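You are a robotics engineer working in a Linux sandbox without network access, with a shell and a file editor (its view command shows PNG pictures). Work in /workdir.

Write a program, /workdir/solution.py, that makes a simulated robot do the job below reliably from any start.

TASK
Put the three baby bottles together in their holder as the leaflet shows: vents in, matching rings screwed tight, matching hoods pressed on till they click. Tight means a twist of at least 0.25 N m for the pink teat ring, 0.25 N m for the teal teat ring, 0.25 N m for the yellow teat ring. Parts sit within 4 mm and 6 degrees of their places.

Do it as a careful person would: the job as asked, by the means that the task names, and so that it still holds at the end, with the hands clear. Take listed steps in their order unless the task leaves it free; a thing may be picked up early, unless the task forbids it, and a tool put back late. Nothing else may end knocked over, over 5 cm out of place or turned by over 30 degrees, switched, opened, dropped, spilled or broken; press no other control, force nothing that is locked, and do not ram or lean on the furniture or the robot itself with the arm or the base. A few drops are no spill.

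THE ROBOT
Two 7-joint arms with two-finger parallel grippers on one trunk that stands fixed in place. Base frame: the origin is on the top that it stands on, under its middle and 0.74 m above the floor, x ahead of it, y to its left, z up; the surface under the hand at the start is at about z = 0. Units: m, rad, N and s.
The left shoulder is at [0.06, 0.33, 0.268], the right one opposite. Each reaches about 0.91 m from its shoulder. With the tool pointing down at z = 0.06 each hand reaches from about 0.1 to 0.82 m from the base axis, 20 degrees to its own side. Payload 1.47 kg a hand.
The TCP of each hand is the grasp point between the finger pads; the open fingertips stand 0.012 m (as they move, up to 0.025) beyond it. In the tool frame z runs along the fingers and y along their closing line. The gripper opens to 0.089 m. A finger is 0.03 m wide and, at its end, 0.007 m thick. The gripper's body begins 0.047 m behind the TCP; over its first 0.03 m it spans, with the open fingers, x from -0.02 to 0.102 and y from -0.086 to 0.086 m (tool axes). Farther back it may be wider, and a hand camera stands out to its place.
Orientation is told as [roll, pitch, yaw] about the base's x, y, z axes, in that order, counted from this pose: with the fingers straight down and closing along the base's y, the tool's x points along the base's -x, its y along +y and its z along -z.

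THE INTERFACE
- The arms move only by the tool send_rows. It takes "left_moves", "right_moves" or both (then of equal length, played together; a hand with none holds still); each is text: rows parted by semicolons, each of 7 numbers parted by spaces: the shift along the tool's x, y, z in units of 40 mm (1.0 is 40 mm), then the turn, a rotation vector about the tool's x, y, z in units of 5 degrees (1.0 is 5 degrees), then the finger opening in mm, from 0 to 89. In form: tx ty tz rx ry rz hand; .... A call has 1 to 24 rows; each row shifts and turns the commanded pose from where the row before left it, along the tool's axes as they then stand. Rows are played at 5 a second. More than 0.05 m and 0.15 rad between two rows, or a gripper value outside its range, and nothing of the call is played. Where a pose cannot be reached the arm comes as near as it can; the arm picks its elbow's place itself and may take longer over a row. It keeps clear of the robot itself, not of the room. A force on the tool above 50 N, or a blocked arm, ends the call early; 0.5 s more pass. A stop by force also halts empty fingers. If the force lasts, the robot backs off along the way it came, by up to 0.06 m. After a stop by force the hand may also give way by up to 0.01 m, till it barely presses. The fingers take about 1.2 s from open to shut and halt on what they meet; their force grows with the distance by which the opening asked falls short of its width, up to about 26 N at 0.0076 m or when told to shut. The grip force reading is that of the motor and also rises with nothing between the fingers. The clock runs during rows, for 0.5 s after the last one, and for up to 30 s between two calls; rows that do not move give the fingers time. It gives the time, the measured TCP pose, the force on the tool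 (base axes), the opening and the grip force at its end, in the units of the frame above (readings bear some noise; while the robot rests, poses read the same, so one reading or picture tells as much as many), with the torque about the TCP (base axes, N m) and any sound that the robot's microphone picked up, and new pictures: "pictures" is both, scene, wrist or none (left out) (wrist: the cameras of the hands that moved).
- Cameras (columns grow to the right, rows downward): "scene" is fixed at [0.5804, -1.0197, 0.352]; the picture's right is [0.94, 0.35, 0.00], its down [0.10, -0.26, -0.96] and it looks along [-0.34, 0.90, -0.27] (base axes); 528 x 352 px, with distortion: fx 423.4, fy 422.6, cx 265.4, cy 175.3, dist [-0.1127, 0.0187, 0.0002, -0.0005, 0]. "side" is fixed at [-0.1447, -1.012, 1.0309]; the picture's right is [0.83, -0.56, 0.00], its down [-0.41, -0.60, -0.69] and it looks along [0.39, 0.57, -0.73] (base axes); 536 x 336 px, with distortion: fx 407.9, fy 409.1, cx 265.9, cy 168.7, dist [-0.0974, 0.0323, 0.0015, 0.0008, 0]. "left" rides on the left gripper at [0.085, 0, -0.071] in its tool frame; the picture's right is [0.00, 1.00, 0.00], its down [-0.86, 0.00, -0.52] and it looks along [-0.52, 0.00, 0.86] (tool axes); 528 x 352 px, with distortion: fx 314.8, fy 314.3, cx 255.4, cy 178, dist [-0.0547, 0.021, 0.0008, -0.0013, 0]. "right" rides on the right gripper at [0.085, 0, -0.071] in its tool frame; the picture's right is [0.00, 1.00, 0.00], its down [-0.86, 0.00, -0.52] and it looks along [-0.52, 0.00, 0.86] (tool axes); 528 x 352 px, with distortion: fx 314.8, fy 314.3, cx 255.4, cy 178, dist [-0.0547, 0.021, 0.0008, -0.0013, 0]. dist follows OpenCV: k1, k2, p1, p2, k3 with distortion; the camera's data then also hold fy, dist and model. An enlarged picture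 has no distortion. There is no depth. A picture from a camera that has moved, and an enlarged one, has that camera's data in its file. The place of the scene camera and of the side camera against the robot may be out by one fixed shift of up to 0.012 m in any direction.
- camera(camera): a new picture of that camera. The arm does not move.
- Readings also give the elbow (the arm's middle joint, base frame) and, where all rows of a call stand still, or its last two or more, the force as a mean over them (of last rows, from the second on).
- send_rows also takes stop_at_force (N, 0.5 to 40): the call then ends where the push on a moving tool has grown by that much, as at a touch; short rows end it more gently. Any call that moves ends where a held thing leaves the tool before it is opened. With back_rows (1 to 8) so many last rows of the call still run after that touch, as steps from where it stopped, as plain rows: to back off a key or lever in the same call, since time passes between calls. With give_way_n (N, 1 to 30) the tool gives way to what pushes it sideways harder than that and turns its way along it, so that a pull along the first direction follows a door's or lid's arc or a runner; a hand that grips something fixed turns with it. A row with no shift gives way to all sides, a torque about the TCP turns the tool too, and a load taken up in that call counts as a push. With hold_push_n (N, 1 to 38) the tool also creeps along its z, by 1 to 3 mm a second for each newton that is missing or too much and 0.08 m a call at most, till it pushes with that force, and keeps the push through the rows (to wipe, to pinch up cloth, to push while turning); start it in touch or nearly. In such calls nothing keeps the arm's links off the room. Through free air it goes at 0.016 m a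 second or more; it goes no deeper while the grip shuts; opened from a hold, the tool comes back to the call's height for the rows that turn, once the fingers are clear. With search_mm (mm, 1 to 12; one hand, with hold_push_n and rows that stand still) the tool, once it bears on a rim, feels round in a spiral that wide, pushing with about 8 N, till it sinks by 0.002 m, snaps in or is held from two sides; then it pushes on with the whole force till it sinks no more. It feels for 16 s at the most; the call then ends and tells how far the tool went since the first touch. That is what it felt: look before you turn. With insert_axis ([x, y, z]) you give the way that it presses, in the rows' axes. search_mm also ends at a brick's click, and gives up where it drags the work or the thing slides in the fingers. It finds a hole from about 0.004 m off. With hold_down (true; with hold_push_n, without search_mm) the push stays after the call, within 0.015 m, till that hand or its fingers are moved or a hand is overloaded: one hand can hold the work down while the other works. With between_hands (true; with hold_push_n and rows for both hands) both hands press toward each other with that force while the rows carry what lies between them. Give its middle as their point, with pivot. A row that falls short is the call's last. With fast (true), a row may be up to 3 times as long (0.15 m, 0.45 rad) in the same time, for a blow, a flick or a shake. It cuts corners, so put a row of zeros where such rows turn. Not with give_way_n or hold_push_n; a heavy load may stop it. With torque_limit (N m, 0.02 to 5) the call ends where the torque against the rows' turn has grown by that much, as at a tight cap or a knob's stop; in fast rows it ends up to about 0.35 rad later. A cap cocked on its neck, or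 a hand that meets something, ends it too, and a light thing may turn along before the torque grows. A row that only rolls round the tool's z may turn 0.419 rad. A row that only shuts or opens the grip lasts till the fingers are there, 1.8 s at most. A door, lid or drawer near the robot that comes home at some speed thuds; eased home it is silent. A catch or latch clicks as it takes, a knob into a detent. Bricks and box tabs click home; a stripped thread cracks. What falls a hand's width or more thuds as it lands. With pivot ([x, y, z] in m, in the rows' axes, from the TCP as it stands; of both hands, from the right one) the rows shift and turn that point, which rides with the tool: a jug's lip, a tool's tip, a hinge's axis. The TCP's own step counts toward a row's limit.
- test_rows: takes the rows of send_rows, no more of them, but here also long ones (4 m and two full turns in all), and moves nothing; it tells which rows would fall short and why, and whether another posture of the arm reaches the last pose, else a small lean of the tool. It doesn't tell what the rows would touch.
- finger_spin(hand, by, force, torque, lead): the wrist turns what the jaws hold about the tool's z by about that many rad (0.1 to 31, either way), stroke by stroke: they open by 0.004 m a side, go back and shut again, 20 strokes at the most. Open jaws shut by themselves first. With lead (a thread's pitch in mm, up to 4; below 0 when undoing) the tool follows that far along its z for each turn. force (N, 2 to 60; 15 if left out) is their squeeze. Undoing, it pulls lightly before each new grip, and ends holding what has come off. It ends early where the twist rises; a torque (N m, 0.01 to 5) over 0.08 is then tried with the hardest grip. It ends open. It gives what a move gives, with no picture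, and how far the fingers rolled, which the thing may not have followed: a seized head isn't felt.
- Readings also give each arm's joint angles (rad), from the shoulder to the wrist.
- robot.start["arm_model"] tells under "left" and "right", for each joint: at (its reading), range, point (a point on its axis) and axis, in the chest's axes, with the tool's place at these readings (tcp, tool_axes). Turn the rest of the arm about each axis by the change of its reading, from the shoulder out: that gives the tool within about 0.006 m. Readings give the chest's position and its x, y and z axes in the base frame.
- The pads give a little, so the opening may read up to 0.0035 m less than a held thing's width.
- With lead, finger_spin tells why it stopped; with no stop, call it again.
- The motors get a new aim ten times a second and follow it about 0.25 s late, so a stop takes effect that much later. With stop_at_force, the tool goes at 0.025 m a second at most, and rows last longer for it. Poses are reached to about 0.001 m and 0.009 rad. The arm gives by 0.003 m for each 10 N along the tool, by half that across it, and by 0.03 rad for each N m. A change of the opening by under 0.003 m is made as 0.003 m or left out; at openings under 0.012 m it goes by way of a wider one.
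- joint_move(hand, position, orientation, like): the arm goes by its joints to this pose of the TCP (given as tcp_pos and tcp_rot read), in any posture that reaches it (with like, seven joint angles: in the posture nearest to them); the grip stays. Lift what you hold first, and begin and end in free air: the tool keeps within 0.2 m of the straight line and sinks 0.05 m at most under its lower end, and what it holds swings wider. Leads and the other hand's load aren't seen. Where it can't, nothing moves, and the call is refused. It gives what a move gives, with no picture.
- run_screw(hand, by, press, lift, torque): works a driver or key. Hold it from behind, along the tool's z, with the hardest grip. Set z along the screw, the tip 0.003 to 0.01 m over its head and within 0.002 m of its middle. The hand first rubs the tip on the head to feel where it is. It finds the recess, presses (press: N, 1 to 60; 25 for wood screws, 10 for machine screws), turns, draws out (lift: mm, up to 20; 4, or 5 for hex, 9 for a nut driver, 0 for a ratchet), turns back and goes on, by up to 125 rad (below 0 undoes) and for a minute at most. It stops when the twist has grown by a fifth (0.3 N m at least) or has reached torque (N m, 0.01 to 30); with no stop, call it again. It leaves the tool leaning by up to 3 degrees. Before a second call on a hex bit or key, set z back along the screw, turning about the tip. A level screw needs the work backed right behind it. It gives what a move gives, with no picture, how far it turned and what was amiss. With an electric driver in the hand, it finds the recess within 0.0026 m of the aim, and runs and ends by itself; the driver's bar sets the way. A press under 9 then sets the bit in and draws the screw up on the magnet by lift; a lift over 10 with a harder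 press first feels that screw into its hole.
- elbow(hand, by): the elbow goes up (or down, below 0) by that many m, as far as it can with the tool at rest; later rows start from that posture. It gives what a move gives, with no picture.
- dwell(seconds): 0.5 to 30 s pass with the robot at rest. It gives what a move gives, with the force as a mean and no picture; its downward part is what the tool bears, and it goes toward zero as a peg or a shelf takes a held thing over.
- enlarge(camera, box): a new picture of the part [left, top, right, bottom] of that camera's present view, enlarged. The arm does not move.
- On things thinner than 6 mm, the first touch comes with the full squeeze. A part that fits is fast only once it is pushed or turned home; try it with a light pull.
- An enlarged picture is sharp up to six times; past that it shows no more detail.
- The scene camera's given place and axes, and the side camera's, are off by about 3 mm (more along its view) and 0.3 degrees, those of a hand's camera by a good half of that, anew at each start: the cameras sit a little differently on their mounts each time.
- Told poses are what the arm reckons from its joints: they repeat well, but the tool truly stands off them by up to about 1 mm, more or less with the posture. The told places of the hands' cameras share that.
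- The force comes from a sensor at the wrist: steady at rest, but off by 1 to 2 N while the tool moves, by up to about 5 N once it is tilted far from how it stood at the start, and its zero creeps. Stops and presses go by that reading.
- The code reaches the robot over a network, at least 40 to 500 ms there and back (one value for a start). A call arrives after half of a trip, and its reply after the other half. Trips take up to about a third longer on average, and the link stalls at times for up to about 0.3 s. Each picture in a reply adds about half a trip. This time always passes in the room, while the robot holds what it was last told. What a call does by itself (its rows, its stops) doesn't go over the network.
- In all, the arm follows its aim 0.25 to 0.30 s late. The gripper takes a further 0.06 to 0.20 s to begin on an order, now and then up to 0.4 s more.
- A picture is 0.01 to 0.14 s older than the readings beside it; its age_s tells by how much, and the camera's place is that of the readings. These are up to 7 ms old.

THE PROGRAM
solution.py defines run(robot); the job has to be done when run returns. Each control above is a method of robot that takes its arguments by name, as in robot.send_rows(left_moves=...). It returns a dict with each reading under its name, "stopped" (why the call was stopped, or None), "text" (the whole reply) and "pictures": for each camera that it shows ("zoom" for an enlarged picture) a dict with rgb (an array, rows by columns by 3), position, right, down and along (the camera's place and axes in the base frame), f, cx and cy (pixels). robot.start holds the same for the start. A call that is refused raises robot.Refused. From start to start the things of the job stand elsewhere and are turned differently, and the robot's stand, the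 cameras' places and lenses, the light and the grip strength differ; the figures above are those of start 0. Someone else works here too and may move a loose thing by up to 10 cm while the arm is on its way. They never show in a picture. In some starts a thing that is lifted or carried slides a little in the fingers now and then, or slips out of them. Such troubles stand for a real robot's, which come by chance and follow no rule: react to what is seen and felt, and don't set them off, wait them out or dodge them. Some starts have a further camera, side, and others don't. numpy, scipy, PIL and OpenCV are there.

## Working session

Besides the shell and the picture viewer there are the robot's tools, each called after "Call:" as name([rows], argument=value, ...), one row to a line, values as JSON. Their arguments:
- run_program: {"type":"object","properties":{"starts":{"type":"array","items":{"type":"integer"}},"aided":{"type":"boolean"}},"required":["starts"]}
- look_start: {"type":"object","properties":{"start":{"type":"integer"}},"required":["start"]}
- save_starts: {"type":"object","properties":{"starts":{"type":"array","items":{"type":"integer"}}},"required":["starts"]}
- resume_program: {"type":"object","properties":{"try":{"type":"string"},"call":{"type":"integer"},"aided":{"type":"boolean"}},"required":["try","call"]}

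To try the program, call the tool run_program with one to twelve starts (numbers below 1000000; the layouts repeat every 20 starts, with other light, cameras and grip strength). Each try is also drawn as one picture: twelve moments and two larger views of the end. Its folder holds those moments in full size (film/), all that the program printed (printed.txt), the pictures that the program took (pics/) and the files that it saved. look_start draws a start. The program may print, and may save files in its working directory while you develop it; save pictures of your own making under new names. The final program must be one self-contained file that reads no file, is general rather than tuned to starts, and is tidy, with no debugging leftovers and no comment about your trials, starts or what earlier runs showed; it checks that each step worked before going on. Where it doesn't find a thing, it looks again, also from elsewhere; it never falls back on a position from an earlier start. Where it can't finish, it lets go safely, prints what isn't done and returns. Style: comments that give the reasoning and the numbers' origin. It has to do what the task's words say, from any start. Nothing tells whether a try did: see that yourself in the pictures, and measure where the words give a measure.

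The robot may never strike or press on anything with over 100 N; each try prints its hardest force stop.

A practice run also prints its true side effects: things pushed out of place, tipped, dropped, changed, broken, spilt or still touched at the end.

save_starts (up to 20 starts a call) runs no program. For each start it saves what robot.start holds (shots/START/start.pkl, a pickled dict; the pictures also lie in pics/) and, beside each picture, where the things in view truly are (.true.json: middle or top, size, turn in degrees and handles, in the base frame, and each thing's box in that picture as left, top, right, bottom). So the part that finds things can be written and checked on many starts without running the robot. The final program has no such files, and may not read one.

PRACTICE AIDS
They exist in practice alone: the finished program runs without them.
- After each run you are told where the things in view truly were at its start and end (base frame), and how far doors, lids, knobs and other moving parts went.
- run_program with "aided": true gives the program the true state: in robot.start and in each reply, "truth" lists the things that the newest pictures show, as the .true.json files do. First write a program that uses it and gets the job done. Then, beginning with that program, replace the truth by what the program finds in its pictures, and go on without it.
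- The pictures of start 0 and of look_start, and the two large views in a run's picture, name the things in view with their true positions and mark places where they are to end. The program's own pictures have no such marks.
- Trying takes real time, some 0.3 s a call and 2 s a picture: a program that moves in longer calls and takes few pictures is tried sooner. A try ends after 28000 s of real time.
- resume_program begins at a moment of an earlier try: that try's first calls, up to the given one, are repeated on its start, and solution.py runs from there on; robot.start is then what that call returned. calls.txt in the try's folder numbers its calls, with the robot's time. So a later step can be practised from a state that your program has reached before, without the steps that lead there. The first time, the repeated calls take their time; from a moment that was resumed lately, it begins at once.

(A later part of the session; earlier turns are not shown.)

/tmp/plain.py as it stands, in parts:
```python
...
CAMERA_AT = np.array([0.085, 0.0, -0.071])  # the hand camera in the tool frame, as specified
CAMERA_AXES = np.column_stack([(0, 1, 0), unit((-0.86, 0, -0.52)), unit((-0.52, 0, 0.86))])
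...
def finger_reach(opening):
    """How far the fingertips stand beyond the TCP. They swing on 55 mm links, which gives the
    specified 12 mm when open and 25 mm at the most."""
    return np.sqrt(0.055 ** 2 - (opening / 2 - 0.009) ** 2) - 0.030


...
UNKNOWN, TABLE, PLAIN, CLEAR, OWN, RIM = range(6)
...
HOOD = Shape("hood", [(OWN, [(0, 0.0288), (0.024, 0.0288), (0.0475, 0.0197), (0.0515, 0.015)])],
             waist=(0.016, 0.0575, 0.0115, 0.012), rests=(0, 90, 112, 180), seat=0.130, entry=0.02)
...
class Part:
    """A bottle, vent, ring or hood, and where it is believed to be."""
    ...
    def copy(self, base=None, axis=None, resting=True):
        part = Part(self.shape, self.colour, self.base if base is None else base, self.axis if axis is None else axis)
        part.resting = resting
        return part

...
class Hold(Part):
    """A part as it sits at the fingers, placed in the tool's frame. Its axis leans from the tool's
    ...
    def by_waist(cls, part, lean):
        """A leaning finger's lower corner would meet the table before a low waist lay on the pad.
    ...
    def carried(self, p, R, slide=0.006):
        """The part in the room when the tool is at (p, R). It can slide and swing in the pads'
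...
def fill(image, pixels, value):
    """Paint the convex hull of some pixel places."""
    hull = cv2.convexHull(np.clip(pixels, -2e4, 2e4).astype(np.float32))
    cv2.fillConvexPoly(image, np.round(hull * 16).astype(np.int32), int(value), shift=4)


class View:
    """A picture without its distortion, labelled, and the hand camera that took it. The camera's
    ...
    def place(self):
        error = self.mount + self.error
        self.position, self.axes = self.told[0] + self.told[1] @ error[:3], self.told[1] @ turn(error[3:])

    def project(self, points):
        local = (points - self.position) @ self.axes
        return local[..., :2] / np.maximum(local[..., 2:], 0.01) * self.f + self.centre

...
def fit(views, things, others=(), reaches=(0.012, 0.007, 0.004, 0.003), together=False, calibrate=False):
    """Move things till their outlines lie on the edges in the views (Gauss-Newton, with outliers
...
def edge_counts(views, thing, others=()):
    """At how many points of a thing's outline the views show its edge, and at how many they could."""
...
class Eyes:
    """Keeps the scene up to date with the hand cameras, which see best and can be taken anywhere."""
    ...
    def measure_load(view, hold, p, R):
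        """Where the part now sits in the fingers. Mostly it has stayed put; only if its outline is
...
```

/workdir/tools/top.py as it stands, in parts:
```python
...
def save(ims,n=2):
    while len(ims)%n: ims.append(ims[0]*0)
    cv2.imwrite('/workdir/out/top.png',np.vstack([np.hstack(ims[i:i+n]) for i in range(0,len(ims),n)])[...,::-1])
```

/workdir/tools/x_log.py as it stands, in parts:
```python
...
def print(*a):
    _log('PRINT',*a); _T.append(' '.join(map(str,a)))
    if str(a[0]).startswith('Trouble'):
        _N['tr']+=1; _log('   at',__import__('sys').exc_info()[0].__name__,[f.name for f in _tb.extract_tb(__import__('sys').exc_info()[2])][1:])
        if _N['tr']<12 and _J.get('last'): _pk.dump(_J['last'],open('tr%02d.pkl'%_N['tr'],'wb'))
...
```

Call:
run_program(starts=[79,70,71,63,73,60,61,62,64,65,66,67])

```text
start 79: the program ran to its end; ended at 1233 s after 711 calls; force stops 0; side effects: none; picture: runs/039_start79/film.png
truly, at the start (base frame, m): bottle holder middle [0.321, -0.133, 0.016], turned -88.0 degrees; pink bottle middle [0.327, 0.181, 0.059], turned -150.0 degrees; vent tube middle [0.44, 0.298, 0.013], turned -92.0 degrees; teal bottle middle [0.241, 0.276, 0.059], turned 103.0 degrees; vent tube middle [0.287, 0.062, 0.013], turned -29.0 degrees; yellow bottle middle [0.465, -0.065, 0.059], turned -100.0 degrees; vent tube middle [0.174, 0.059, 0.013], turned 123.0 degrees; pink teat ring middle [0.417, -0.466, 0.031], turned 175.0 degrees; pink bottle hood middle [0.211, -0.339, 0.026], turned 110.0 degrees; teal teat ring middle [0.402, -0.329, 0.031], turned 105.0 degrees; teal bottle hood middle [0.272, -0.459, 0.026], turned -50.0 degrees; yellow teat ring middle [0.18, -0.188, 0.031], turned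 59.0 degrees; yellow bottle hood middle [0.497, -0.279, 0.026], turned 150.0 degrees; vent stand middle [0.444, 0.176, 0.052], turned -82.0 degrees; leaflet middle [0.669, -0.201, 0.133], turned -92.0 degrees
truly, at the end (base frame, m): bottle holder middle [0.321, -0.133, 0.016], turned -88.0 degrees; pink bottle middle [0.32, -0.046, 0.067], turned -180.0 degrees; vent tube middle [0.325, -0.219, 0.083], turned -65.0 degrees; teal bottle middle [0.322, -0.132, 0.067], turned 58.0 degrees; vent tube middle [0.322, -0.132, 0.083], turned -62.0 degrees; yellow bottle middle [0.325, -0.219, 0.067], turned -114.0 degrees; vent tube middle [0.32, -0.046, 0.083], turned -135.0 degrees; pink teat ring middle [0.32, -0.046, 0.143], turned 63.0 degrees; pink bottle hood middle [0.32, -0.046, 0.155], turned 155.0 degrees; teal teat ring middle [0.322, -0.132, 0.143], turned -39.0 degrees; teal bottle hood middle [0.322, -0.132, 0.155], turned 40.0 degrees; yellow teat ring middle [0.325, -0.219, 0.143], turned 81.0 degrees; yellow bottle hood middle [0.325, -0.219, 0.155], turned -166.0 degrees
Trouble: the pink teat ring is not where it was.
All three bottles are put together.

start 70: the program ran to its end; ended at 1266 s after 679 calls; force stops 0; side effects: none; picture: runs/039_start70/film.png
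truly, at the start (base frame, m): bottle holder middle [0.307, -0.135, 0.016], turned -92.0 degrees; pink bottle middle [0.161, 0.15, 0.059], turned 28.0 degrees; vent tube middle [0.299, 0.055, 0.013], turned -174.0 degrees; teal bottle middle [0.282, 0.306, 0.059], turned 6.0 degrees; vent tube middle [0.488, -0.034, 0.013], turned -80.0 degrees; yellow bottle middle [0.168, -0.188, 0.059], turned -180.0 degrees; vent tube middle [0.383, 0.012, 0.013], turned 92.0 degrees; pink teat ring middle [0.143, -0.437, 0.031], turned 159.0 degrees; pink bottle hood middle [0.368, -0.367, 0.026], turned 136.0 degrees; teal teat ring middle [0.567, -0.503, 0.031], turned 75.0 degrees; teal bottle hood middle [0.253, -0.481, 0.026], turned -127.0 degrees; yellow teat ring middle [0.433, -0.226, 0.031], turned 36.0 degrees; yellow bottle hood middle [0.193, -0.267, 0.026], turned -79.0 degrees; leaflet middle [0.672, -0.11, 0.133], turned -86.0 degrees; vent stand middle [0.416, 0.142, 0.052], turned -92.0 degrees
truly, at the end (base frame, m): bottle holder middle [0.307, -0.135, 0.016], turned -92.0 degrees; pink bottle middle [0.311, -0.049, 0.067], turned 102.0 degrees; vent tube middle [0.311, -0.048, 0.083], turned -11.0 degrees; teal bottle middle [0.308, -0.135, 0.067], turned 21.0 degrees; vent tube middle [0.307, -0.135, 0.083], turned -72.0 degrees; yellow bottle middle [0.305, -0.221, 0.067], turned -179.0 degrees; vent tube middle [0.306, -0.221, 0.083], turned -92.0 degrees; pink teat ring middle [0.311, -0.049, 0.143], turned 88.0 degrees; pink bottle hood middle [0.311, -0.049, 0.155], turned -179.0 degrees; teal teat ring middle [0.308, -0.135, 0.143], turned -54.0 degrees; teal bottle hood middle [0.308, -0.135, 0.155], turned -36.0 degrees; yellow teat ring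 middle [0.305, -0.221, 0.143], turned -150.0 degrees; yellow bottle hood middle [0.305, -0.221, 0.155], turned 115.0 degrees
Trouble: the pink teat ring is not where it was.
All three bottles are put together.

start 71: the program ran to its end; ended at 1015 s after 633 calls; force stops 0; side effects: none; picture: runs/039_start71/film.png
truly, at the start (base frame, m): bottle holder middle [0.244, 0.009, 0.016], turned -22.0 degrees; pink bottle middle [0.288, 0.204, 0.059], turned 102.0 degrees; vent tube middle [0.473, 0.395, 0.013], turned -102.0 degrees; teal bottle middle [0.19, 0.385, 0.059], turned -153.0 degrees; vent tube middle [0.452, 0.194, 0.015], turned 112.0 degrees; yellow bottle middle [0.428, -0.014, 0.059], turned -178.0 degrees; vent tube middle [0.205, 0.267, 0.013], turned -29.0 degrees; pink teat ring middle [0.456, -0.452, 0.031], turned 113.0 degrees; pink bottle hood middle [0.392, -0.235, 0.026], turned -83.0 degrees; teal teat ring middle [0.249, -0.216, 0.031], turned -143.0 degrees; teal bottle hood middle [0.264, -0.334, 0.026], turned -142.0 degrees; yellow teat ring middle [0.517, -0.332, 0.031], turned -154.0 degrees; yellow bottle hood middle [0.361, -0.383, 0.026], turned -89.0 degrees; vent stand middle [0.415, 0.25, 0.052], turned -90.0 degrees; leaflet middle [0.659, 0.066, 0.133], turned -94.0 degrees
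truly, at the end (base frame, m): bottle holder middle [0.244, 0.009, 0.016], turned -22.0 degrees; pink bottle middle [0.165, 0.041, 0.067], turned 72.0 degrees; vent tube middle [0.325, -0.023, 0.083], turned -106.0 degrees; teal bottle middle [0.245, 0.009, 0.067], turned 132.0 degrees; vent tube middle [0.245, 0.009, 0.083], turned -137.0 degrees; yellow bottle middle [0.325, -0.023, 0.067], turned 167.0 degrees; vent tube middle [0.165, 0.041, 0.083], turned -153.0 degrees; pink teat ring middle [0.165, 0.041, 0.143], turned 45.0 degrees; pink bottle hood middle [0.165, 0.041, 0.155], turned -82.0 degrees; teal teat ring middle [0.245, 0.009, 0.143], turned -16.0 degrees; teal bottle hood middle [0.245, 0.009, 0.155], turned 142.0 degrees; yellow teat ring middle [0.325, -0.023, 0.143], turned 33.0 degrees; yellow bottle hood middle [0.325, -0.023, 0.155], turned -74.0 degrees
All three bottles are put together.

start 63: the program ran to its end; ended at 1439 s after 717 calls; force stops 0; side effects: none; picture: runs/039_start63/film.png
truly, at the start (base frame, m): bottle holder middle [0.315, -0.122, 0.016], turned 91.0 degrees; pink bottle middle [0.456, -0.107, 0.059], turned -134.0 degrees; vent tube middle [0.436, -0.002, 0.013], turned -106.0 degrees; teal bottle middle [0.363, 0.359, 0.059], turned 26.0 degrees; vent tube middle [0.29, 0.228, 0.013], turned -146.0 degrees; yellow bottle middle [0.203, -0.047, 0.059], turned 41.0 degrees; vent tube middle [0.254, 0.156, 0.013], turned 88.0 degrees; pink teat ring middle [0.15, -0.156, 0.031], turned 58.0 degrees; pink bottle hood middle [0.449, -0.252, 0.026], turned 90.0 degrees; teal teat ring middle [0.358, -0.362, 0.031], turned -109.0 degrees; teal bottle hood middle [0.498, -0.36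, 0.026], turned 177.0 degrees; yellow teat ring middle [0.195, -0.314, 0.031], turned -13.0 degrees; yellow bottle hood middle [0.129, -0.523, 0.026], turned -97.0 degrees; vent stand middle [0.415, 0.15, 0.052], turned -90.0 degrees; leaflet middle [0.68, -0.159, 0.133], turned -92.0 degrees
truly, at the end (base frame, m): bottle holder middle [0.315, -0.122, 0.016], turned 91.0 degrees; pink bottle middle [0.317, -0.208, 0.067], turned -149.0 degrees; vent tube middle [0.315, -0.035, 0.083], turned 47.0 degrees; teal bottle middle [0.316, -0.122, 0.067], turned -30.0 degrees; vent tube middle [0.316, -0.122, 0.083], turned -90.0 degrees; yellow bottle middle [0.315, -0.035, 0.067], turned 60.0 degrees; vent tube middle [0.317, -0.208, 0.083], turned -74.0 degrees; pink teat ring middle [0.317, -0.208, 0.143], turned -144.0 degrees; pink bottle hood middle [0.317, -0.208, 0.155], turned 89.0 degrees; teal teat ring middle [0.316, -0.122, 0.143], turned 108.0 degrees; teal bottle hood middle [0.316, -0.122, 0.155], turned -124.0 degrees; yellow teat ring middle [0.315, -0.035, 0.143], turned -156.0 degrees; yellow bottle hood middle [0.315, -0.035, 0.155], turned 22.0 degrees
Trouble: the teal teat ring is not where it was.
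Trouble: the teal teat ring is not where it was.
All three bottles are put together.

start 73: the program ran to its end; ended at 1346 s after 692 calls; force stops 0; side effects: none; picture: runs/039_start73/film.png
truly, at the start (base frame, m): bottle holder middle [0.306, -0.123, 0.016], turned -87.0 degrees; pink bottle middle [0.28, 0.165, 0.059], turned -110.0 degrees; vent tube middle [0.306, 0.086, 0.016], turned 96.0 degrees; teal bottle middle [0.161, 0.25, 0.059], turned -98.0 degrees; vent tube middle [0.497, -0.029, 0.013], turned 15.0 degrees; yellow bottle middle [0.209, 0.065, 0.059], turned 94.0 degrees; vent tube middle [0.413, -0.069, 0.013], turned 139.0 degrees; pink teat ring middle [0.334, -0.477, 0.031], turned -150.0 degrees; pink bottle hood middle [0.444, -0.166, 0.026], turned 162.0 degrees; teal teat ring middle [0.241, -0.514, 0.031], turned -6.0 degrees; teal bottle hood middle [0.501, -0.505, 0.026], turned -60.0 degrees; yellow teat ring middle [0.161, -0.195, 0.031], turned 170.0 degrees; yellow bottle hood middle [0.414, -0.286, 0.026], turned -109.0 degrees; leaflet middle [0.662, -0.233, 0.133], turned -88.0 degrees; vent stand middle [0.379, 0.149, 0.052], turned -90.0 degrees
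truly, at the end (base frame, m): bottle holder middle [0.307, -0.123, 0.016], turned -87.0 degrees; pink bottle middle [0.303, -0.038, 0.067], turned -124.0 degrees; vent tube middle [0.313, -0.207, 0.083], turned -84.0 degrees; teal bottle middle [0.308, -0.122, 0.067], turned -83.0 degrees; vent tube middle [0.308, -0.122, 0.083], turned -57.0 degrees; yellow bottle middle [0.312, -0.208, 0.067], turned 79.0 degrees; vent tube middle [0.303, -0.037, 0.083], turned -146.0 degrees; pink teat ring middle [0.303, -0.038, 0.143], turned 99.0 degrees; pink bottle hood middle [0.303, -0.038, 0.155], turned 161.0 degrees; teal teat ring middle [0.308, -0.122, 0.143], turned -102.0 degrees; teal bottle hood middle [0.308, -0.122, 0.155], turned 15.0 degrees; yellow teat ring middle [0.312, -0.208, 0.143], turned -32.0 degrees; yellow bottle hood middle [0.312, -0.208, 0.155], turned -49.0 degrees
Trouble: the holder is not in its place.
All three bottles are put together.

start 60: the program ran to its end; ended at 1233 s after 641 calls; force stops 0; side effects: none; picture: runs/039_start60/film.png
truly, at the start (base frame, m): bottle holder middle [0.313, -0.167, 0.016], turned -88.0 degrees; pink bottle middle [0.358, 0.124, 0.059], turned 72.0 degrees; vent tube middle [0.555, 0.246, 0.013], turned -32.0 degrees; teal bottle middle [0.243, 0.066, 0.059], turned 41.0 degrees; vent tube middle [0.43, -0.093, 0.013], turned 143.0 degrees; yellow bottle middle [0.165, -0.073, 0.059], turned 65.0 degrees; vent tube middle [0.517, -0.163, 0.013], turned -169.0 degrees; pink teat ring middle [0.076, -0.432, 0.031], turned -81.0 degrees; pink bottle hood middle [0.41, -0.531, 0.026], turned 150.0 degrees; teal teat ring middle [0.446, -0.421, 0.031], turned 90.0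 degrees; teal bottle hood middle [0.169, -0.407, 0.026], turned -88.0 degrees; yellow teat ring middle [0.133, -0.169, 0.031], turned -109.0 degrees; yellow bottle hood middle [0.249, -0.503, 0.026], turned 56.0 degrees; leaflet middle [0.666, -0.167, 0.133], turned -90.0 degrees; vent stand middle [0.457, 0.115, 0.052], turned -88.0 degrees
truly, at the end (base frame, m): bottle holder middle [0.313, -0.167, 0.016], turned -88.0 degrees; pink bottle middle [0.31, -0.081, 0.067], turned 56.0 degrees; vent tube middle [0.317, -0.253, 0.083], turned -61.0 degrees; teal bottle middle [0.314, -0.167, 0.067], turned 41.0 degrees; vent tube middle [0.311, -0.081, 0.083], turned -20.0 degrees; yellow bottle middle [0.318, -0.253, 0.067], turned 66.0 degrees; vent tube middle [0.314, -0.167, 0.083], turned -72.0 degrees; pink teat ring middle [0.31, -0.081, 0.143], turned -133.0 degrees; pink bottle hood middle [0.31, -0.081, 0.155], turned -136.0 degrees; teal teat ring middle [0.314, -0.167, 0.143], turned -38.0 degrees; teal bottle hood middle [0.314, -0.167, 0.155], turned -134.0 degrees; yellow teat ring middle [0.318, -0.253, 0.143], turned 79.0 degrees; yellow bottle hood middle [0.318, -0.253, 0.155], turned 147.0 degrees
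All three bottles are put together.

start 61: the program ran to its end; ended at 1198 s after 692 calls; force stops 0; side effects: none; picture: runs/039_start61/film.png
truly, at the start (base frame, m): bottle holder middle [0.306, -0.09, 0.016], turned -97.0 degrees; pink bottle middle [0.167, 0.142, 0.059], turned -110.0 degrees; vent tube middle [0.175, 0.468, 0.013], turned 41.0 degrees; teal bottle middle [0.285, 0.113, 0.059], turned -139.0 degrees; vent tube middle [0.33, 0.562, 0.013], turned -1.0 degrees; yellow bottle middle [0.476, 0.141, 0.059], turned 176.0 degrees; vent tube middle [0.482, 0.442, 0.013], turned 47.0 degrees; pink teat ring middle [0.354, -0.439, 0.031], turned -109.0 degrees; pink bottle hood middle [0.137, -0.221, 0.026], turned -135.0 degrees; teal teat ring middle [0.174, -0.036, 0.031], turned -93.0 degrees; teal bottle hood middle [0.452, -0.341, 0.026], turned -85.0 degrees; yellow teat ring middle [0.501, -0.01, 0.031], turned 145.0 degrees; yellow bottle hood middle [0.433, -0.227, 0.026], turned 15.0 degrees; vent stand middle [0.405, 0.396, 0.052], turned -85.0 degrees; leaflet middle [0.675, -0.039, 0.133], turned -86.0 degrees
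truly, at the end (base frame, m): bottle holder middle [0.307, -0.09, 0.016], turned -97.0 degrees; pink bottle middle [0.318, -0.004, 0.067], turned -110.0 degrees; vent tube middle [0.319, -0.004, 0.083], turned 137.0 degrees; teal bottle middle [0.307, -0.09, 0.067], turned -155.0 degrees; vent tube middle [0.297, -0.176, 0.083], turned -73.0 degrees; yellow bottle middle [0.296, -0.176, 0.067], turned 130.0 degrees; vent tube middle [0.307, -0.09, 0.083], turned -132.0 degrees; pink teat ring middle [0.318, -0.004, 0.143], turned 140.0 degrees; pink bottle hood middle [0.318, -0.004, 0.155], turned -136.0 degrees; teal teat ring middle [0.307, -0.09, 0.143], turned 87.0 degrees; teal bottle hood middle [0.307, -0.09, 0.155], turned -40.0 degrees; yellow teat ring middle [0.296, -0.176, 0.143], turned -72.0 degrees; yellow bottle hood middle [0.296, -0.176, 0.155], turned -1.0 degrees
Trouble: the left arm was stopped: stopped (left hand): the held thing left the tool; the commanded pose is now the measured one.
Trouble: the blue vent has slipped out.
All three bottles are put together.

start 62: the program ran to its end; ended at 1386 s after 699 calls; force stops 0; side effects: none; picture: runs/039_start62/film.png
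truly, at the start (base frame, m): bottle holder middle [0.381, -0.191, 0.016], turned -22.0 degrees; pink bottle middle [0.437, -0.048, 0.059], turned -129.0 degrees; vent tube middle [0.44, 0.273, 0.013], turned -81.0 degrees; teal bottle middle [0.397, 0.378, 0.059], turned -96.0 degrees; vent tube middle [0.205, 0.236, 0.013], turned -105.0 degrees; yellow bottle middle [0.296, -0.003, 0.059], turned -80.0 degrees; vent tube middle [0.288, 0.156, 0.013], turned 116.0 degrees; pink teat ring middle [0.221, -0.501, 0.031], turned 19.0 degrees; pink bottle hood middle [0.108, -0.535, 0.026], turned -137.0 degrees; teal teat ring middle [0.272, -0.392, 0.031], turned 72.0 degrees; teal bottle hood middle [0.469, -0.467, 0.026], turned 38.0 degrees; yellow teat ring middle [0.377, -0.436, 0.031], turned -12.0 degrees; yellow bottle hood middle [0.071, -0.224, 0.026], turned -90.0 degrees; vent stand middle [0.464, 0.138, 0.052], turned -101.0 degrees; leaflet middle [0.67, -0.127, 0.133], turned -91.0 degrees
truly, at the end (base frame, m): bottle holder middle [0.381, -0.191, 0.016], turned -22.0 degrees; pink bottle middle [0.302, -0.159, 0.067], turned -144.0 degrees; vent tube middle [0.461, -0.221, 0.083], turned 151.0 degrees; teal bottle middle [0.382, -0.191, 0.067], turned -152.0 degrees; vent tube middle [0.382, -0.191, 0.083], turned -18.0 degrees; yellow bottle middle [0.462, -0.222, 0.067], turned -79.0 degrees; vent tube middle [0.302, -0.159, 0.083], turned 143.0 degrees; pink teat ring middle [0.302, -0.159, 0.143], turned -78.0 degrees; pink bottle hood middle [0.302, -0.159, 0.155], turned -34.0 degrees; teal teat ring middle [0.382, -0.191, 0.143], turned -101.0 degrees; teal bottle hood middle [0.382, -0.191, 0.155], turned 68.0 degrees; yellow teat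 ring middle [0.462, -0.222, 0.143], turned -167.0 degrees; yellow bottle hood middle [0.462, -0.222, 0.155], turned -161.0 degrees
Trouble: the left arm was stopped: stopped (left hand): the held thing left the tool; the commanded pose is now the measured one.
Trouble: the blue vent has slipped out.
Trouble: the blue vent has slipped out.
All three bottles are put together.

start 64: the program ran to its end; ended at 1119 s after 614 calls; force stops 0; side effects: none; picture: runs/039_start64/film.png
truly, at the start (base frame, m): bottle holder middle [0.241, -0.053, 0.016], turned 166.0 degrees; pink bottle middle [0.128, 0.127, 0.059], turned 69.0 degrees; vent tube middle [0.47, 0.169, 0.015], turned 85.0 degrees; teal bottle middle [0.313, 0.174, 0.059], turned -22.0 degrees; vent tube middle [0.339, 0.357, 0.013], turned 27.0 degrees; yellow bottle middle [0.271, 0.088, 0.059], turned -82.0 degrees; vent tube middle [0.433, -0.084, 0.013], turned 127.0 degrees; pink teat ring middle [0.361, -0.501, 0.031], turned -38.0 degrees; pink bottle hood middle [0.356, -0.378, 0.026], turned 3.0 degrees; teal teat ring middle [0.489, -0.179, 0.031], turned 131.0 degrees; teal bottle hood middle [0.392, -0.268, 0.026], turned 37.0 degrees; yellow teat ring middle [0.189, -0.513, 0.031], turned 14.0 degrees; yellow bottle hood middle [0.27, -0.262, 0.026], turned -44.0 degrees; vent stand middle [0.457, 0.164, 0.052], turned -91.0 degrees; leaflet middle [0.688, -0.113, 0.133], turned -90.0 degrees
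truly, at the end (base frame, m): bottle holder middle [0.241, -0.053, 0.016], turned 166.0 degrees; pink bottle middle [0.325, -0.073, 0.067], turned 69.0 degrees; vent tube middle [0.156, -0.034, 0.083], turned -122.0 degrees; teal bottle middle [0.241, -0.054, 0.067], turned -23.0 degrees; vent tube middle [0.241, -0.054, 0.083], turned -51.0 degrees; yellow bottle middle [0.157, -0.034, 0.067], turned -99.0 degrees; vent tube middle [0.324, -0.073, 0.083], turned -89.0 degrees; pink teat ring middle [0.325, -0.073, 0.143], turned -150.0 degrees; pink bottle hood middle [0.325, -0.073, 0.155], turned 46.0 degrees; teal teat ring middle [0.241, -0.054, 0.143], turned -73.0 degrees; teal bottle hood middle [0.241, -0.054, 0.155], turned 38.0 degrees; yellow teat ring middle [0.157, -0.034, 0.143], turned -86.0 degrees; yellow bottle hood middle [0.157, -0.034, 0.155], turned -58.0 degrees
All three bottles are put together.

start 65: the program ran to its end; ended at 1035 s after 551 calls; force stops 0; side effects: colic teal hood is still touched; picture: runs/039_start65/film.png
truly, at the start (base frame, m): bottle holder middle [0.243, -0.146, 0.016], turned -89.0 degrees; pink bottle middle [0.126, -0.07, 0.059], turned -7.0 degrees; vent tube middle [0.394, -0.057, 0.013], turned -34.0 degrees; teal bottle middle [0.329, 0.35, 0.059], turned 161.0 degrees; vent tube middle [0.214, 0.166, 0.013], turned -11.0 degrees; yellow bottle middle [0.031, 0.109, 0.059], turned -173.0 degrees; vent tube middle [0.475, -0.025, 0.013], turned -5.0 degrees; pink teat ring middle [0.088, -0.431, 0.031], turned -138.0 degrees; pink bottle hood middle [0.261, -0.458, 0.026], turned -81.0 degrees; teal teat ring middle [0.438, -0.315, 0.031], turned -55.0 degrees;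 teal bottle hood middle [0.354, -0.571, 0.026], turned 59.0 degrees; yellow teat ring middle [0.427, -0.42, 0.031], turned -108.0 degrees; yellow bottle hood middle [0.127, -0.208, 0.026], turned -135.0 degrees; vent stand middle [0.376, 0.108, 0.052], turned -93.0 degrees; leaflet middle [0.625, -0.078, 0.133], turned -85.0 degrees
truly, at the end (base frame, m): bottle holder middle [0.244, -0.146, 0.016], turned -89.0 degrees; pink bottle middle [0.243, -0.06, 0.067], turned 22.0 degrees; vent tube middle [0.243, -0.061, 0.083], turned -114.0 degrees; teal bottle middle [0.244, -0.146, 0.067], turned 85.0 degrees; vent tube middle [0.245, -0.146, 0.083], turned -67.0 degrees; yellow bottle middle [0.245, -0.233, 0.067], turned -11.0 degrees; vent tube middle [0.245, -0.234, 0.083], turned -165.0 degrees; pink teat ring middle [0.243, -0.06, 0.143], turned 174.0 degrees; pink bottle hood middle [0.243, -0.06, 0.155], turned 6.0 degrees; teal teat ring middle [0.244, -0.146, 0.143], turned 161.0 degrees; teal bottle hood middle [0.244, -0.147, 0.237], turned 162.0 degrees; yellow teat ring middle [0.245, -0.233, 0.143], turned 125.0 degrees; yellow bottle hood middle [0.127, -0.208, 0.026], turned -135.0 degrees; vent stand middle [0.376, 0.108, 0.052], turned -93.0 degrees; leaflet middle [0.643, -0.063, 0.133], turned -89.0 degrees
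Trouble: the teal hood is a little off.
Trouble: there is no clear way.
Trouble: there is no clear way.
Trouble: there is no clear way.
Trouble: there is no clear way.
Trouble: there is no clear way.
Trouble: there is no clear way.
Trouble: there is no clear way.
Trouble: there is no clear way.
Trouble: there is no clear way.
Trouble: there is no clear way.
Trouble: there is no clear way.
Trouble: there is no clear way.
Trouble: there is no clear way.
Trouble: there is no clear way.
Trouble: there is no clear way.
Trouble: there is no clear way.
Trouble: there is no clear way.
Not done: teal: hood clicked on; yellow: hood clicked on.

start 66: the program ran to its end; ended at 1173 s after 677 calls; force stops 0; side effects: none; picture: runs/039_start66/film.png
truly, at the start (base frame, m): bottle holder middle [0.326, -0.152, 0.016], turned -95.0 degrees; pink bottle middle [0.159, 0.178, 0.059], turned -33.0 degrees; vent tube middle [0.49, 0.257, 0.013], turned 112.0 degrees; teal bottle middle [0.338, 0.306, 0.059], turned 22.0 degrees; vent tube middle [0.184, 0.011, 0.013], turned 44.0 degrees; yellow bottle middle [0.456, -0.123, 0.059], turned -6.0 degrees; vent tube middle [0.23, -0.089, 0.013], turned -39.0 degrees; pink teat ring middle [0.344, -0.438, 0.031], turned -117.0 degrees; pink bottle hood middle [0.471, -0.252, 0.026], turned -6.0 degrees; teal teat ring middle [0.195, -0.395, 0.031], turned 138.0 degrees; teal bottle hood middle [0.509, -0.441, 0.026], turned 52.0 degrees; yellow teat ring middle [0.097, -0.504, 0.031], turned -137.0 degrees; yellow bottle hood middle [0.381, -0.576, 0.026], turned -1.0 degrees; vent stand middle [0.444, 0.115, 0.052], turned -107.0 degrees; leaflet middle [0.664, -0.032, 0.133], turned -88.0 degrees
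truly, at the end (base frame, m): bottle holder middle [0.326, -0.152, 0.016], turned -95.0 degrees; pink bottle middle [0.334, -0.065, 0.067], turned -33.0 degrees; vent tube middle [0.32, -0.237, 0.083], turned -54.0 degrees; teal bottle middle [0.327, -0.151, 0.067], turned -38.0 degrees; vent tube middle [0.327, -0.151, 0.083], turned -35.0 degrees; yellow bottle middle [0.32, -0.237, 0.067], turned -23.0 degrees; pink teat ring middle [0.334, -0.065, 0.143], turned 114.0 degrees; pink bottle hood middle [0.334, -0.065, 0.155], turned 24.0 degrees; teal teat ring middle [0.327, -0.151, 0.143], turned 46.0 degrees; teal bottle hood middle [0.327, -0.151, 0.155], turned 113.0 degrees; yellow teat ring middle [0.32, -0.237, 0.143], turned 154.0 degrees; yellow bottle hood middle [0.32, -0.237, 0.155], turned 74.0 degrees
Trouble: the teal teat ring is not where it was.
All three bottles are put together.

start 67: the program ran to its end; ended at 1164 s after 606 calls; force stops 0; side effects: none; picture: runs/039_start67/film.png
truly, at the start (base frame, m): bottle holder middle [0.289, 0.147, 0.016], turned -174.0 degrees; pink bottle middle [0.263, 0.307, 0.059], turned 74.0 degrees; vent tube middle [0.493, 0.376, 0.013], turned 158.0 degrees; teal bottle middle [0.162, 0.455, 0.059], turned 74.0 degrees; vent tube middle [0.271, 0.563, 0.013], turned -7.0 degrees; yellow bottle middle [0.374, 0.544, 0.059], turned 88.0 degrees; vent tube middle [0.333, -0.064, 0.013], turned -145.0 degrees; pink teat ring middle [0.419, -0.137, 0.031], turned -174.0 degrees; pink bottle hood middle [0.464, 0.005, 0.026], turned -92.0 degrees; teal teat ring middle [0.101, -0.123, 0.031], turned -138.0 degrees; teal bottle hood middle [0.334, -0.362, 0.026], turned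 31.0 degrees; yellow teat ring middle [0.165, 0.004, 0.031], turned -58.0 degrees; yellow bottle hood middle [0.163, -0.25, 0.026], turned 71.0 degrees; vent stand middle [0.415, 0.35, 0.052], turned -90.0 degrees; leaflet middle [0.662, 0.017, 0.133], turned -84.0 degrees
truly, at the end (base frame, m): bottle holder middle [0.289, 0.147, 0.016], turned -174.0 degrees; pink bottle middle [0.375, 0.155, 0.067], turned 59.0 degrees; vent tube middle [0.203, 0.14, 0.083], turned -155.0 degrees; teal bottle middle [0.289, 0.148, 0.067], turned -1.0 degrees; vent tube middle [0.289, 0.148, 0.083], turned -99.0 degrees; yellow bottle middle [0.203, 0.14, 0.067], turned 13.0 degrees; vent tube middle [0.376, 0.155, 0.083], turned -115.0 degrees; pink teat ring middle [0.375, 0.155, 0.143], turned 28.0 degrees; pink bottle hood middle [0.375, 0.155, 0.155], turned -78.0 degrees; teal teat ring middle [0.289, 0.148, 0.143], turned 109.0 degrees; teal bottle hood middle [0.289, 0.148, 0.155], turned 90.0 degrees; yellow teat ring middle [0.203, 0.14, 0.143], turned 130.0 degrees; yellow bottle hood middle [0.203, 0.14, 0.155], turned -124.0 degrees
All three bottles are put together.
```

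View /workdir/runs/039_start65/film.png

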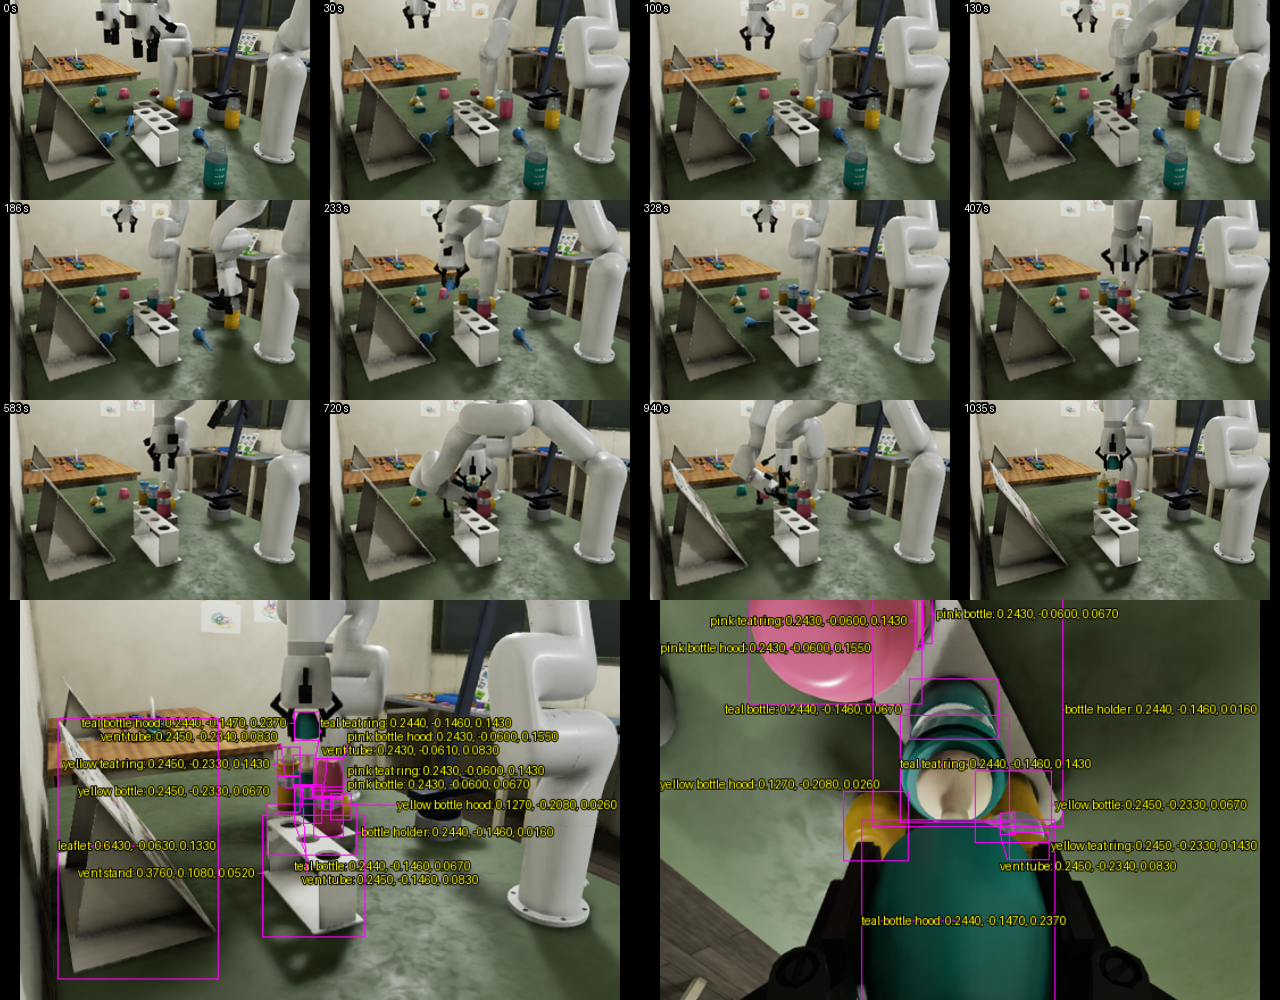

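```bash
cd /workdir; ls runs/039_start65 runs/039_start65/film; ls runs/039_start65/pics | wc -l; tail -n 40 runs/039_start65/calls.txt | cut -c1-260; head -n 30 runs/039_start65/calls.txt | cut -c1-260
```

```text
runs/039_start65:
calls.txt
film
film.png
pics
printed.txt
solution.py

runs/039_start65/film:
00_0s.png
01_30s.png
02_100s.png
03_130s.png
04_186s.png
05_233s.png
06_328s.png
07_407s.png
08_583s.png
09_720s.png
10_940s.png
11_1035s.png
174
512 978.2 s camera
513 979.4 s send_rows
514 981.8 s send_rows
515 983.2 s send_rows
516 984.5 s send_rows
517 985.7 s send_rows
518 985.9 s camera
519 990.9 s send_rows
520 992.0 s joint_move
521 993.0 s send_rows
522 993.2 s camera
523 994.6 s send_rows
524 994.9 s camera
525 996.1 s send_rows
526 999.2 s send_rows
527 1000.5 s send_rows
528 1001.9 s send_rows
529 1003.0 s send_rows
530 1004.0 s send_rows
531 1005.1 s send_rows
532 1006.1 s send_rows
533 1007.2 s send_rows
534 1008.4 s send_rows
535 1009.3 s send_rows
536 1010.9 s send_rows
537 1012.0 s send_rows
538 1015.0 s send_rows
539 1017.9 s joint_move
540 1018.9 s send_rows
541 1019.1 s camera
542 1020.6 s send_rows
543 1020.8 s camera
544 1021.9 s send_rows
545 1025.1 s send_rows
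546 1027.4 s send_rows
547 1029.5 s send_rows
548 1032.4 s joint_move
549 1033.3 s send_rows
550 1033.5 s camera
551 1034.8 s send_rows
1 2.1 s joint_move
2 4.9 s joint_move
3 11.5 s joint_move
4 11.7 s camera
5 16.3 s joint_move
6 16.6 s camera
7 20.4 s joint_move
8 20.6 s camera
9 23.1 s joint_move
10 23.3 s camera
11 27.8 s joint_move
12 28.0 s camera
13 30.4 s joint_move
14 32.6 s joint_move
15 39.9 s joint_move
16 40.1 s camera
17 44.8 s joint_move
18 45.0 s camera
19 48.8 s joint_move
20 49.0 s camera
21 51.5 s joint_move
22 51.7 s camera
23 56.2 s joint_move
24 56.4 s camera
25 88.7 s joint_move
26 91.5 s joint_move
27 93.9 s joint_move
28 96.1 s joint_move
29 96.3 s camera
30 99.9 s joint_move
```

```bash
cd /workdir; ls runs/039_start65/pics | tail -n 8; python3 - <<'EOF'
from PIL import Image
import glob
d='runs/039_start65/'
fs=[d+'film/09_720s.png',d+'film/10_940s.png']
ims=[Image.open(f).convert('RGB') for f in fs]
print([i.size for i in ims])
ps=sorted(glob.glob(d+'pics/*.png'))[-4:]
pm=[Image.open(f).convert('RGB') for f in ps]
W=max(sum(i.width for i in ims),1056); H=ims[0].height+704
o=Image.new('RGB',(W,H)); x=0
for i in ims: o.paste(i,(x,0)); x+=i.width
for k,i in enumerate(pm): o.paste(i,(528*(k%2),ims[0].height+352*(k//2)))
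o.save('/tmp/a65.png'); print(ps)
EOF
sed -n 1,60p /tmp/t8.py; sed -n 80,140p tools/x_log.py
```

```text
574_right.json
574_right.png
591_right.json
591_right.png
593_right.json
593_right.png
600_right.json
600_right.png
[(640, 400), (640, 400)]
['runs/039_start65/pics/574_right.png', 'runs/039_start65/pics/591_right.png', 'runs/039_start65/pics/593_right.png', 'runs/039_start65/pics/600_right.png']
import sys; sys.path.insert(0,'/workdir/tools')
from top import *
for f in sys.argv[1:]:
    D=pickle.load(open('/workdir/runs/'+f,'rb')); j=job(D['post'] if 'post' in D else D['scene']); t=time.process_time(); j.work(); print(f,'%ds'%(time.process_time()-t),' '.join(j.o)[:400])
        if t: _log('   look',_N['kept'],t,'moved',((t.middle-b)*1e3).round(1),'ev %.2f/%.2f'%evidence([v],t),'edge %d/%d'%edge_counts([v],t,self.scene.things()),'err',_err(t,_J['pic'].get('truth')))
Job.look=_lk
KEEP=False; TMAX=1500; TRMAX=12
def run(robot):
    if 'arm_model' not in robot.start: robot.start['arm_model']=MODEL0
    job=_J['job']=Job(_R(robot))
    try: job.work(); job.finish()
    except Exception: _log(_tb.format_exc()); _T.append(_tb.format_exc()[-100:])
    _bi.print('t=%.0f cpu=%.0f calls=%d pics=%d'%(job.mover.state['t'],_time.process_time(),_N['calls'],_N['pics']),' | '.join(x.replace('Trouble: ','')[:110] for x in _T)[-900:])
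```

View /tmp/a65.png

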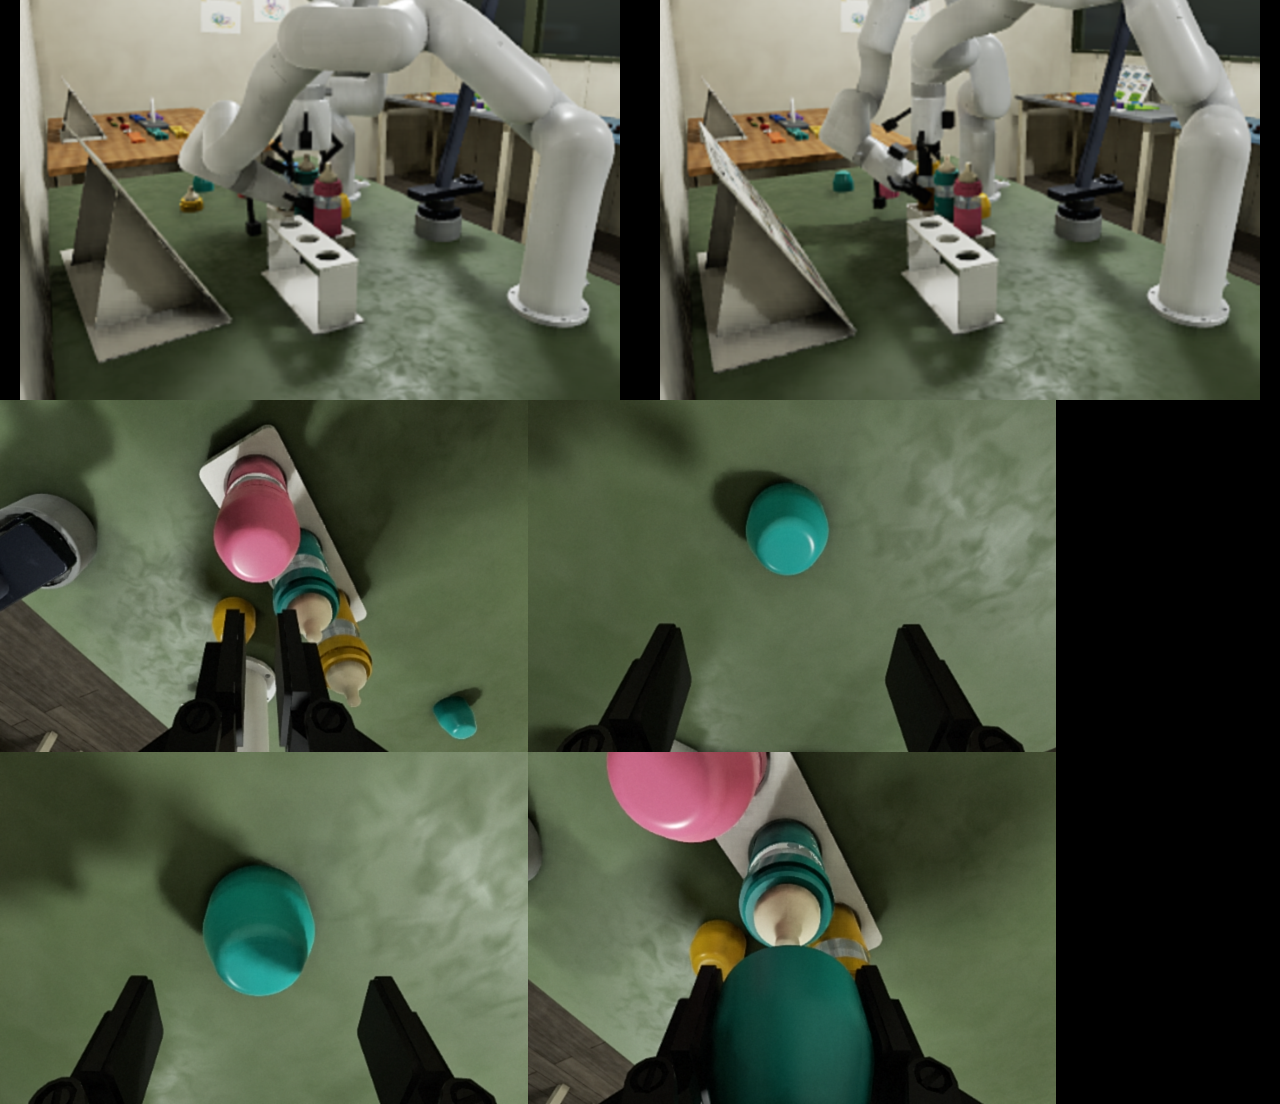

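```bash
cd /workdir; cat runs/039_start65/pics/600_right.json; echo; cat tools/top.py | head -70; cat > /tmp/m65.py <<'EOF'
import sys,json; sys.path.insert(0,'/tmp')
from plain import *
from PIL import Image
np.set_printoptions(precision=4,suppress=True,linewidth=200)
def load(f):
    d=json.load(open(f+'.json')); d['rgb']=np.array(Image.open(f+'.png').convert('RGB'))
    A=np.column_stack([d['right'],d['down'],d['along']]); R=Rotation.from_matrix(A@CAMERA_AXES.T).as_matrix(); p=np.array(d['position'])-R@CAMERA_AT
    return d,p,R
d,p,R=load('/workdir/runs/039_start65/pics/600_right')
print(p,R)
for op in (0.052,0.053,0.054,0.055):
    v=View(d,p,R,np.zeros(6))
    pad, tip = op / 2 - 0.001, finger_reach(op) + 0.0015
    for side in (-1, 1):
        finger = [(x, side * (pad + out), tip - back) for x in (-0.0165, 0.0165) for out, back in ((0, 0), (0.01, 0), (0, 0.07), (0.02, 0.04), (0.04, 0.07))]
        fill(v.labels, v.project(p + finger @ R.T), UNKNOWN)
    h=Hold.by_waist(Part(HOOD,'teal'),0.0); h.pinch[1]=1-op/h.width; b0=h.base.copy()
    c=h.carried(p,R,0.001); s0=edge_counts([v],c); fit([v],[c],reaches=(.003,.002,.0015)); print(op,'first',s0,edge_counts([v],c),c.middle)
    b=Eyes.measure_load(v,h,p,R); print('  ',b0,h.base,h.axis,edge_counts([v],b),b.middle)
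EOF
OMP_NUM_THREADS=1 python3 /tmp/m65.py
```

```text
{"position": [0.2856, -0.072, 0.2961], "right": [0.8767, -0.481, -0.0022], "down": [-0.4107, -0.7511, 0.5169], "along": [-0.2503, -0.4523, -0.856], "f": 314.8, "cx": 255.4, "cy": 178.0, "fy": 314.3, "dist": [-0.0547, 0.021, 0.0008, -0.0013, 0], "model": "radial", "age_s": 0.032}
"plan view of a scene, and a kinematic job from a logged scene"
import sys; sys.path.insert(0,'/workdir/tools'); sys.path.insert(0,'/tmp')
from pl import *
import pickle
np.set_printoptions(precision=3,suppress=True,linewidth=200)
def set_scene(sc,sn):
    for p,(b,a,s,r,f) in zip(sc.parts,sn['parts']): p.base,p.axis,p.seen,p.resting,p.fast=b.copy(),a.copy(),s,r,f
    sc.holder,sc.stand,sc.leaflet=[x and K(*x) for x,K in zip(sn['fix'],(Holder,Stand,Leaflet))]
    if sc.holder: sc.holder.order=sn['order']
    sc.stacks={c:[sc.parts[i] for i in s] for c,s in sn['stacks'].items()}
def job(sn,n=0):
    j=make(n,0); set_scene(j.scene,sn); return j
COL={5:0,2:(170,170,170),3:(220,220,220),6:(255,100,160),7:(0,200,180),8:(255,210,0),9:(80,150,255)}
def top(sc,K=600):
    im=np.full((int(.95*K),int(1.4*K),3),(60,110,60),np.uint8); px=lambda P:np.column_stack([(.7-P[:,1])*K,(.8-P[:,0])*K])
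    for t in sorted(sc.things()+[sc.mast],key=lambda t:isinstance(t,Part)):
        for look,P in t.pieces()[:2 if t is sc.mast else 9]:
            h=cv2.convexHull(px(P).astype(np.int32)); cv2.fillConvexPoly(im,h,COL[look]); cv2.polylines(im,[h],True,(0,0,0))
    for y in(.33,-.33): cv2.circle(im,tuple(px(np.array([[.06,y,0]]))[0].astype(int).tolist()),int(.06*K),(255,255,255),-1)
    return im
def save(ims,n=2):
    while len(ims)%n: ims.append(ims[0]*0)
    cv2.imwrite('/workdir/out/top.png',np.vstack([np.hstack(ims[i:i+n]) for i in range(0,len(ims),n)])[...,::-1])
[ 0.2446 -0.1464  0.2251] [[ 0.481   0.8767 -0.0017]
 [ 0.8767 -0.481   0.0016]
 [ 0.0006 -0.0022 -1.    ]]
0.052 first (np.int64(3), np.int64(51)) (np.int64(4), np.int64(47)) [ 0.2441 -0.147   0.2253]
   [-0.      0.      0.0258] [-0.0036  0.0015  0.0188] [-0.0003 -0.0024 -1.    ] (np.int64(35), np.int64(37)) [ 0.2441 -0.1503  0.232 ]
0.053 first (np.int64(2), np.int64(50)) (np.int64(5), np.int64(48)) [ 0.244  -0.1469  0.2252]
   [-0.      0.      0.0258] [-0.0046  0.0016  0.0189] [ 0.0449 -0.0026 -0.999 ] (np.int64(36), np.int64(39)) [ 0.2443 -0.1501  0.2319]
0.054 first (np.int64(4), np.int64(50)) (np.int64(4), np.int64(49)) [ 0.2441 -0.1469  0.2252]
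   [-0.      0.      0.0258] [-0.0056  0.0018  0.0203] [ 0.0516 -0.0032 -0.9987] (np.int64(38), np.int64(40)) [ 0.244  -0.151   0.2305]
0.055 first (np.int64(3), np.int64(49)) (np.int64(3), np.int64(51)) [ 0.244  -0.1467  0.2251]
   [-0.      0.      0.0258] [-0.007   0.0018  0.0226] [ 0.0356 -0.0032 -0.9994] (np.int64(39), np.int64(45)) [ 0.2432 -0.1525  0.2281]
```

```bash
cd /workdir; python3 - <<'EOF'
from PIL import Image, ImageDraw
import glob,numpy as np
ds=sorted(glob.glob('runs/039_*')+glob.glob('runs/038_*')+glob.glob('runs/034_*'))
T=[]
for d in ds:
    f=sorted(glob.glob(d+'/film/*.png'))
    a,b=(np.array(Image.open(x).convert('L')) for x in (f[0],f[-1]))
    im=Image.fromarray(np.dstack([a,b,b])).resize((256,160)); ImageDraw.Draw(im).text((2,2),d[5:],fill=(255,255,0)); T.append(im)
o=Image.new('RGB',(256*5,160*((len(T)+4)//5)))
for k,t in enumerate(T): o.paste(t,(256*(k%5),160*(k//5)))
o.save('/tmp/diff.png')
EOF
```

```text
(no output)
```

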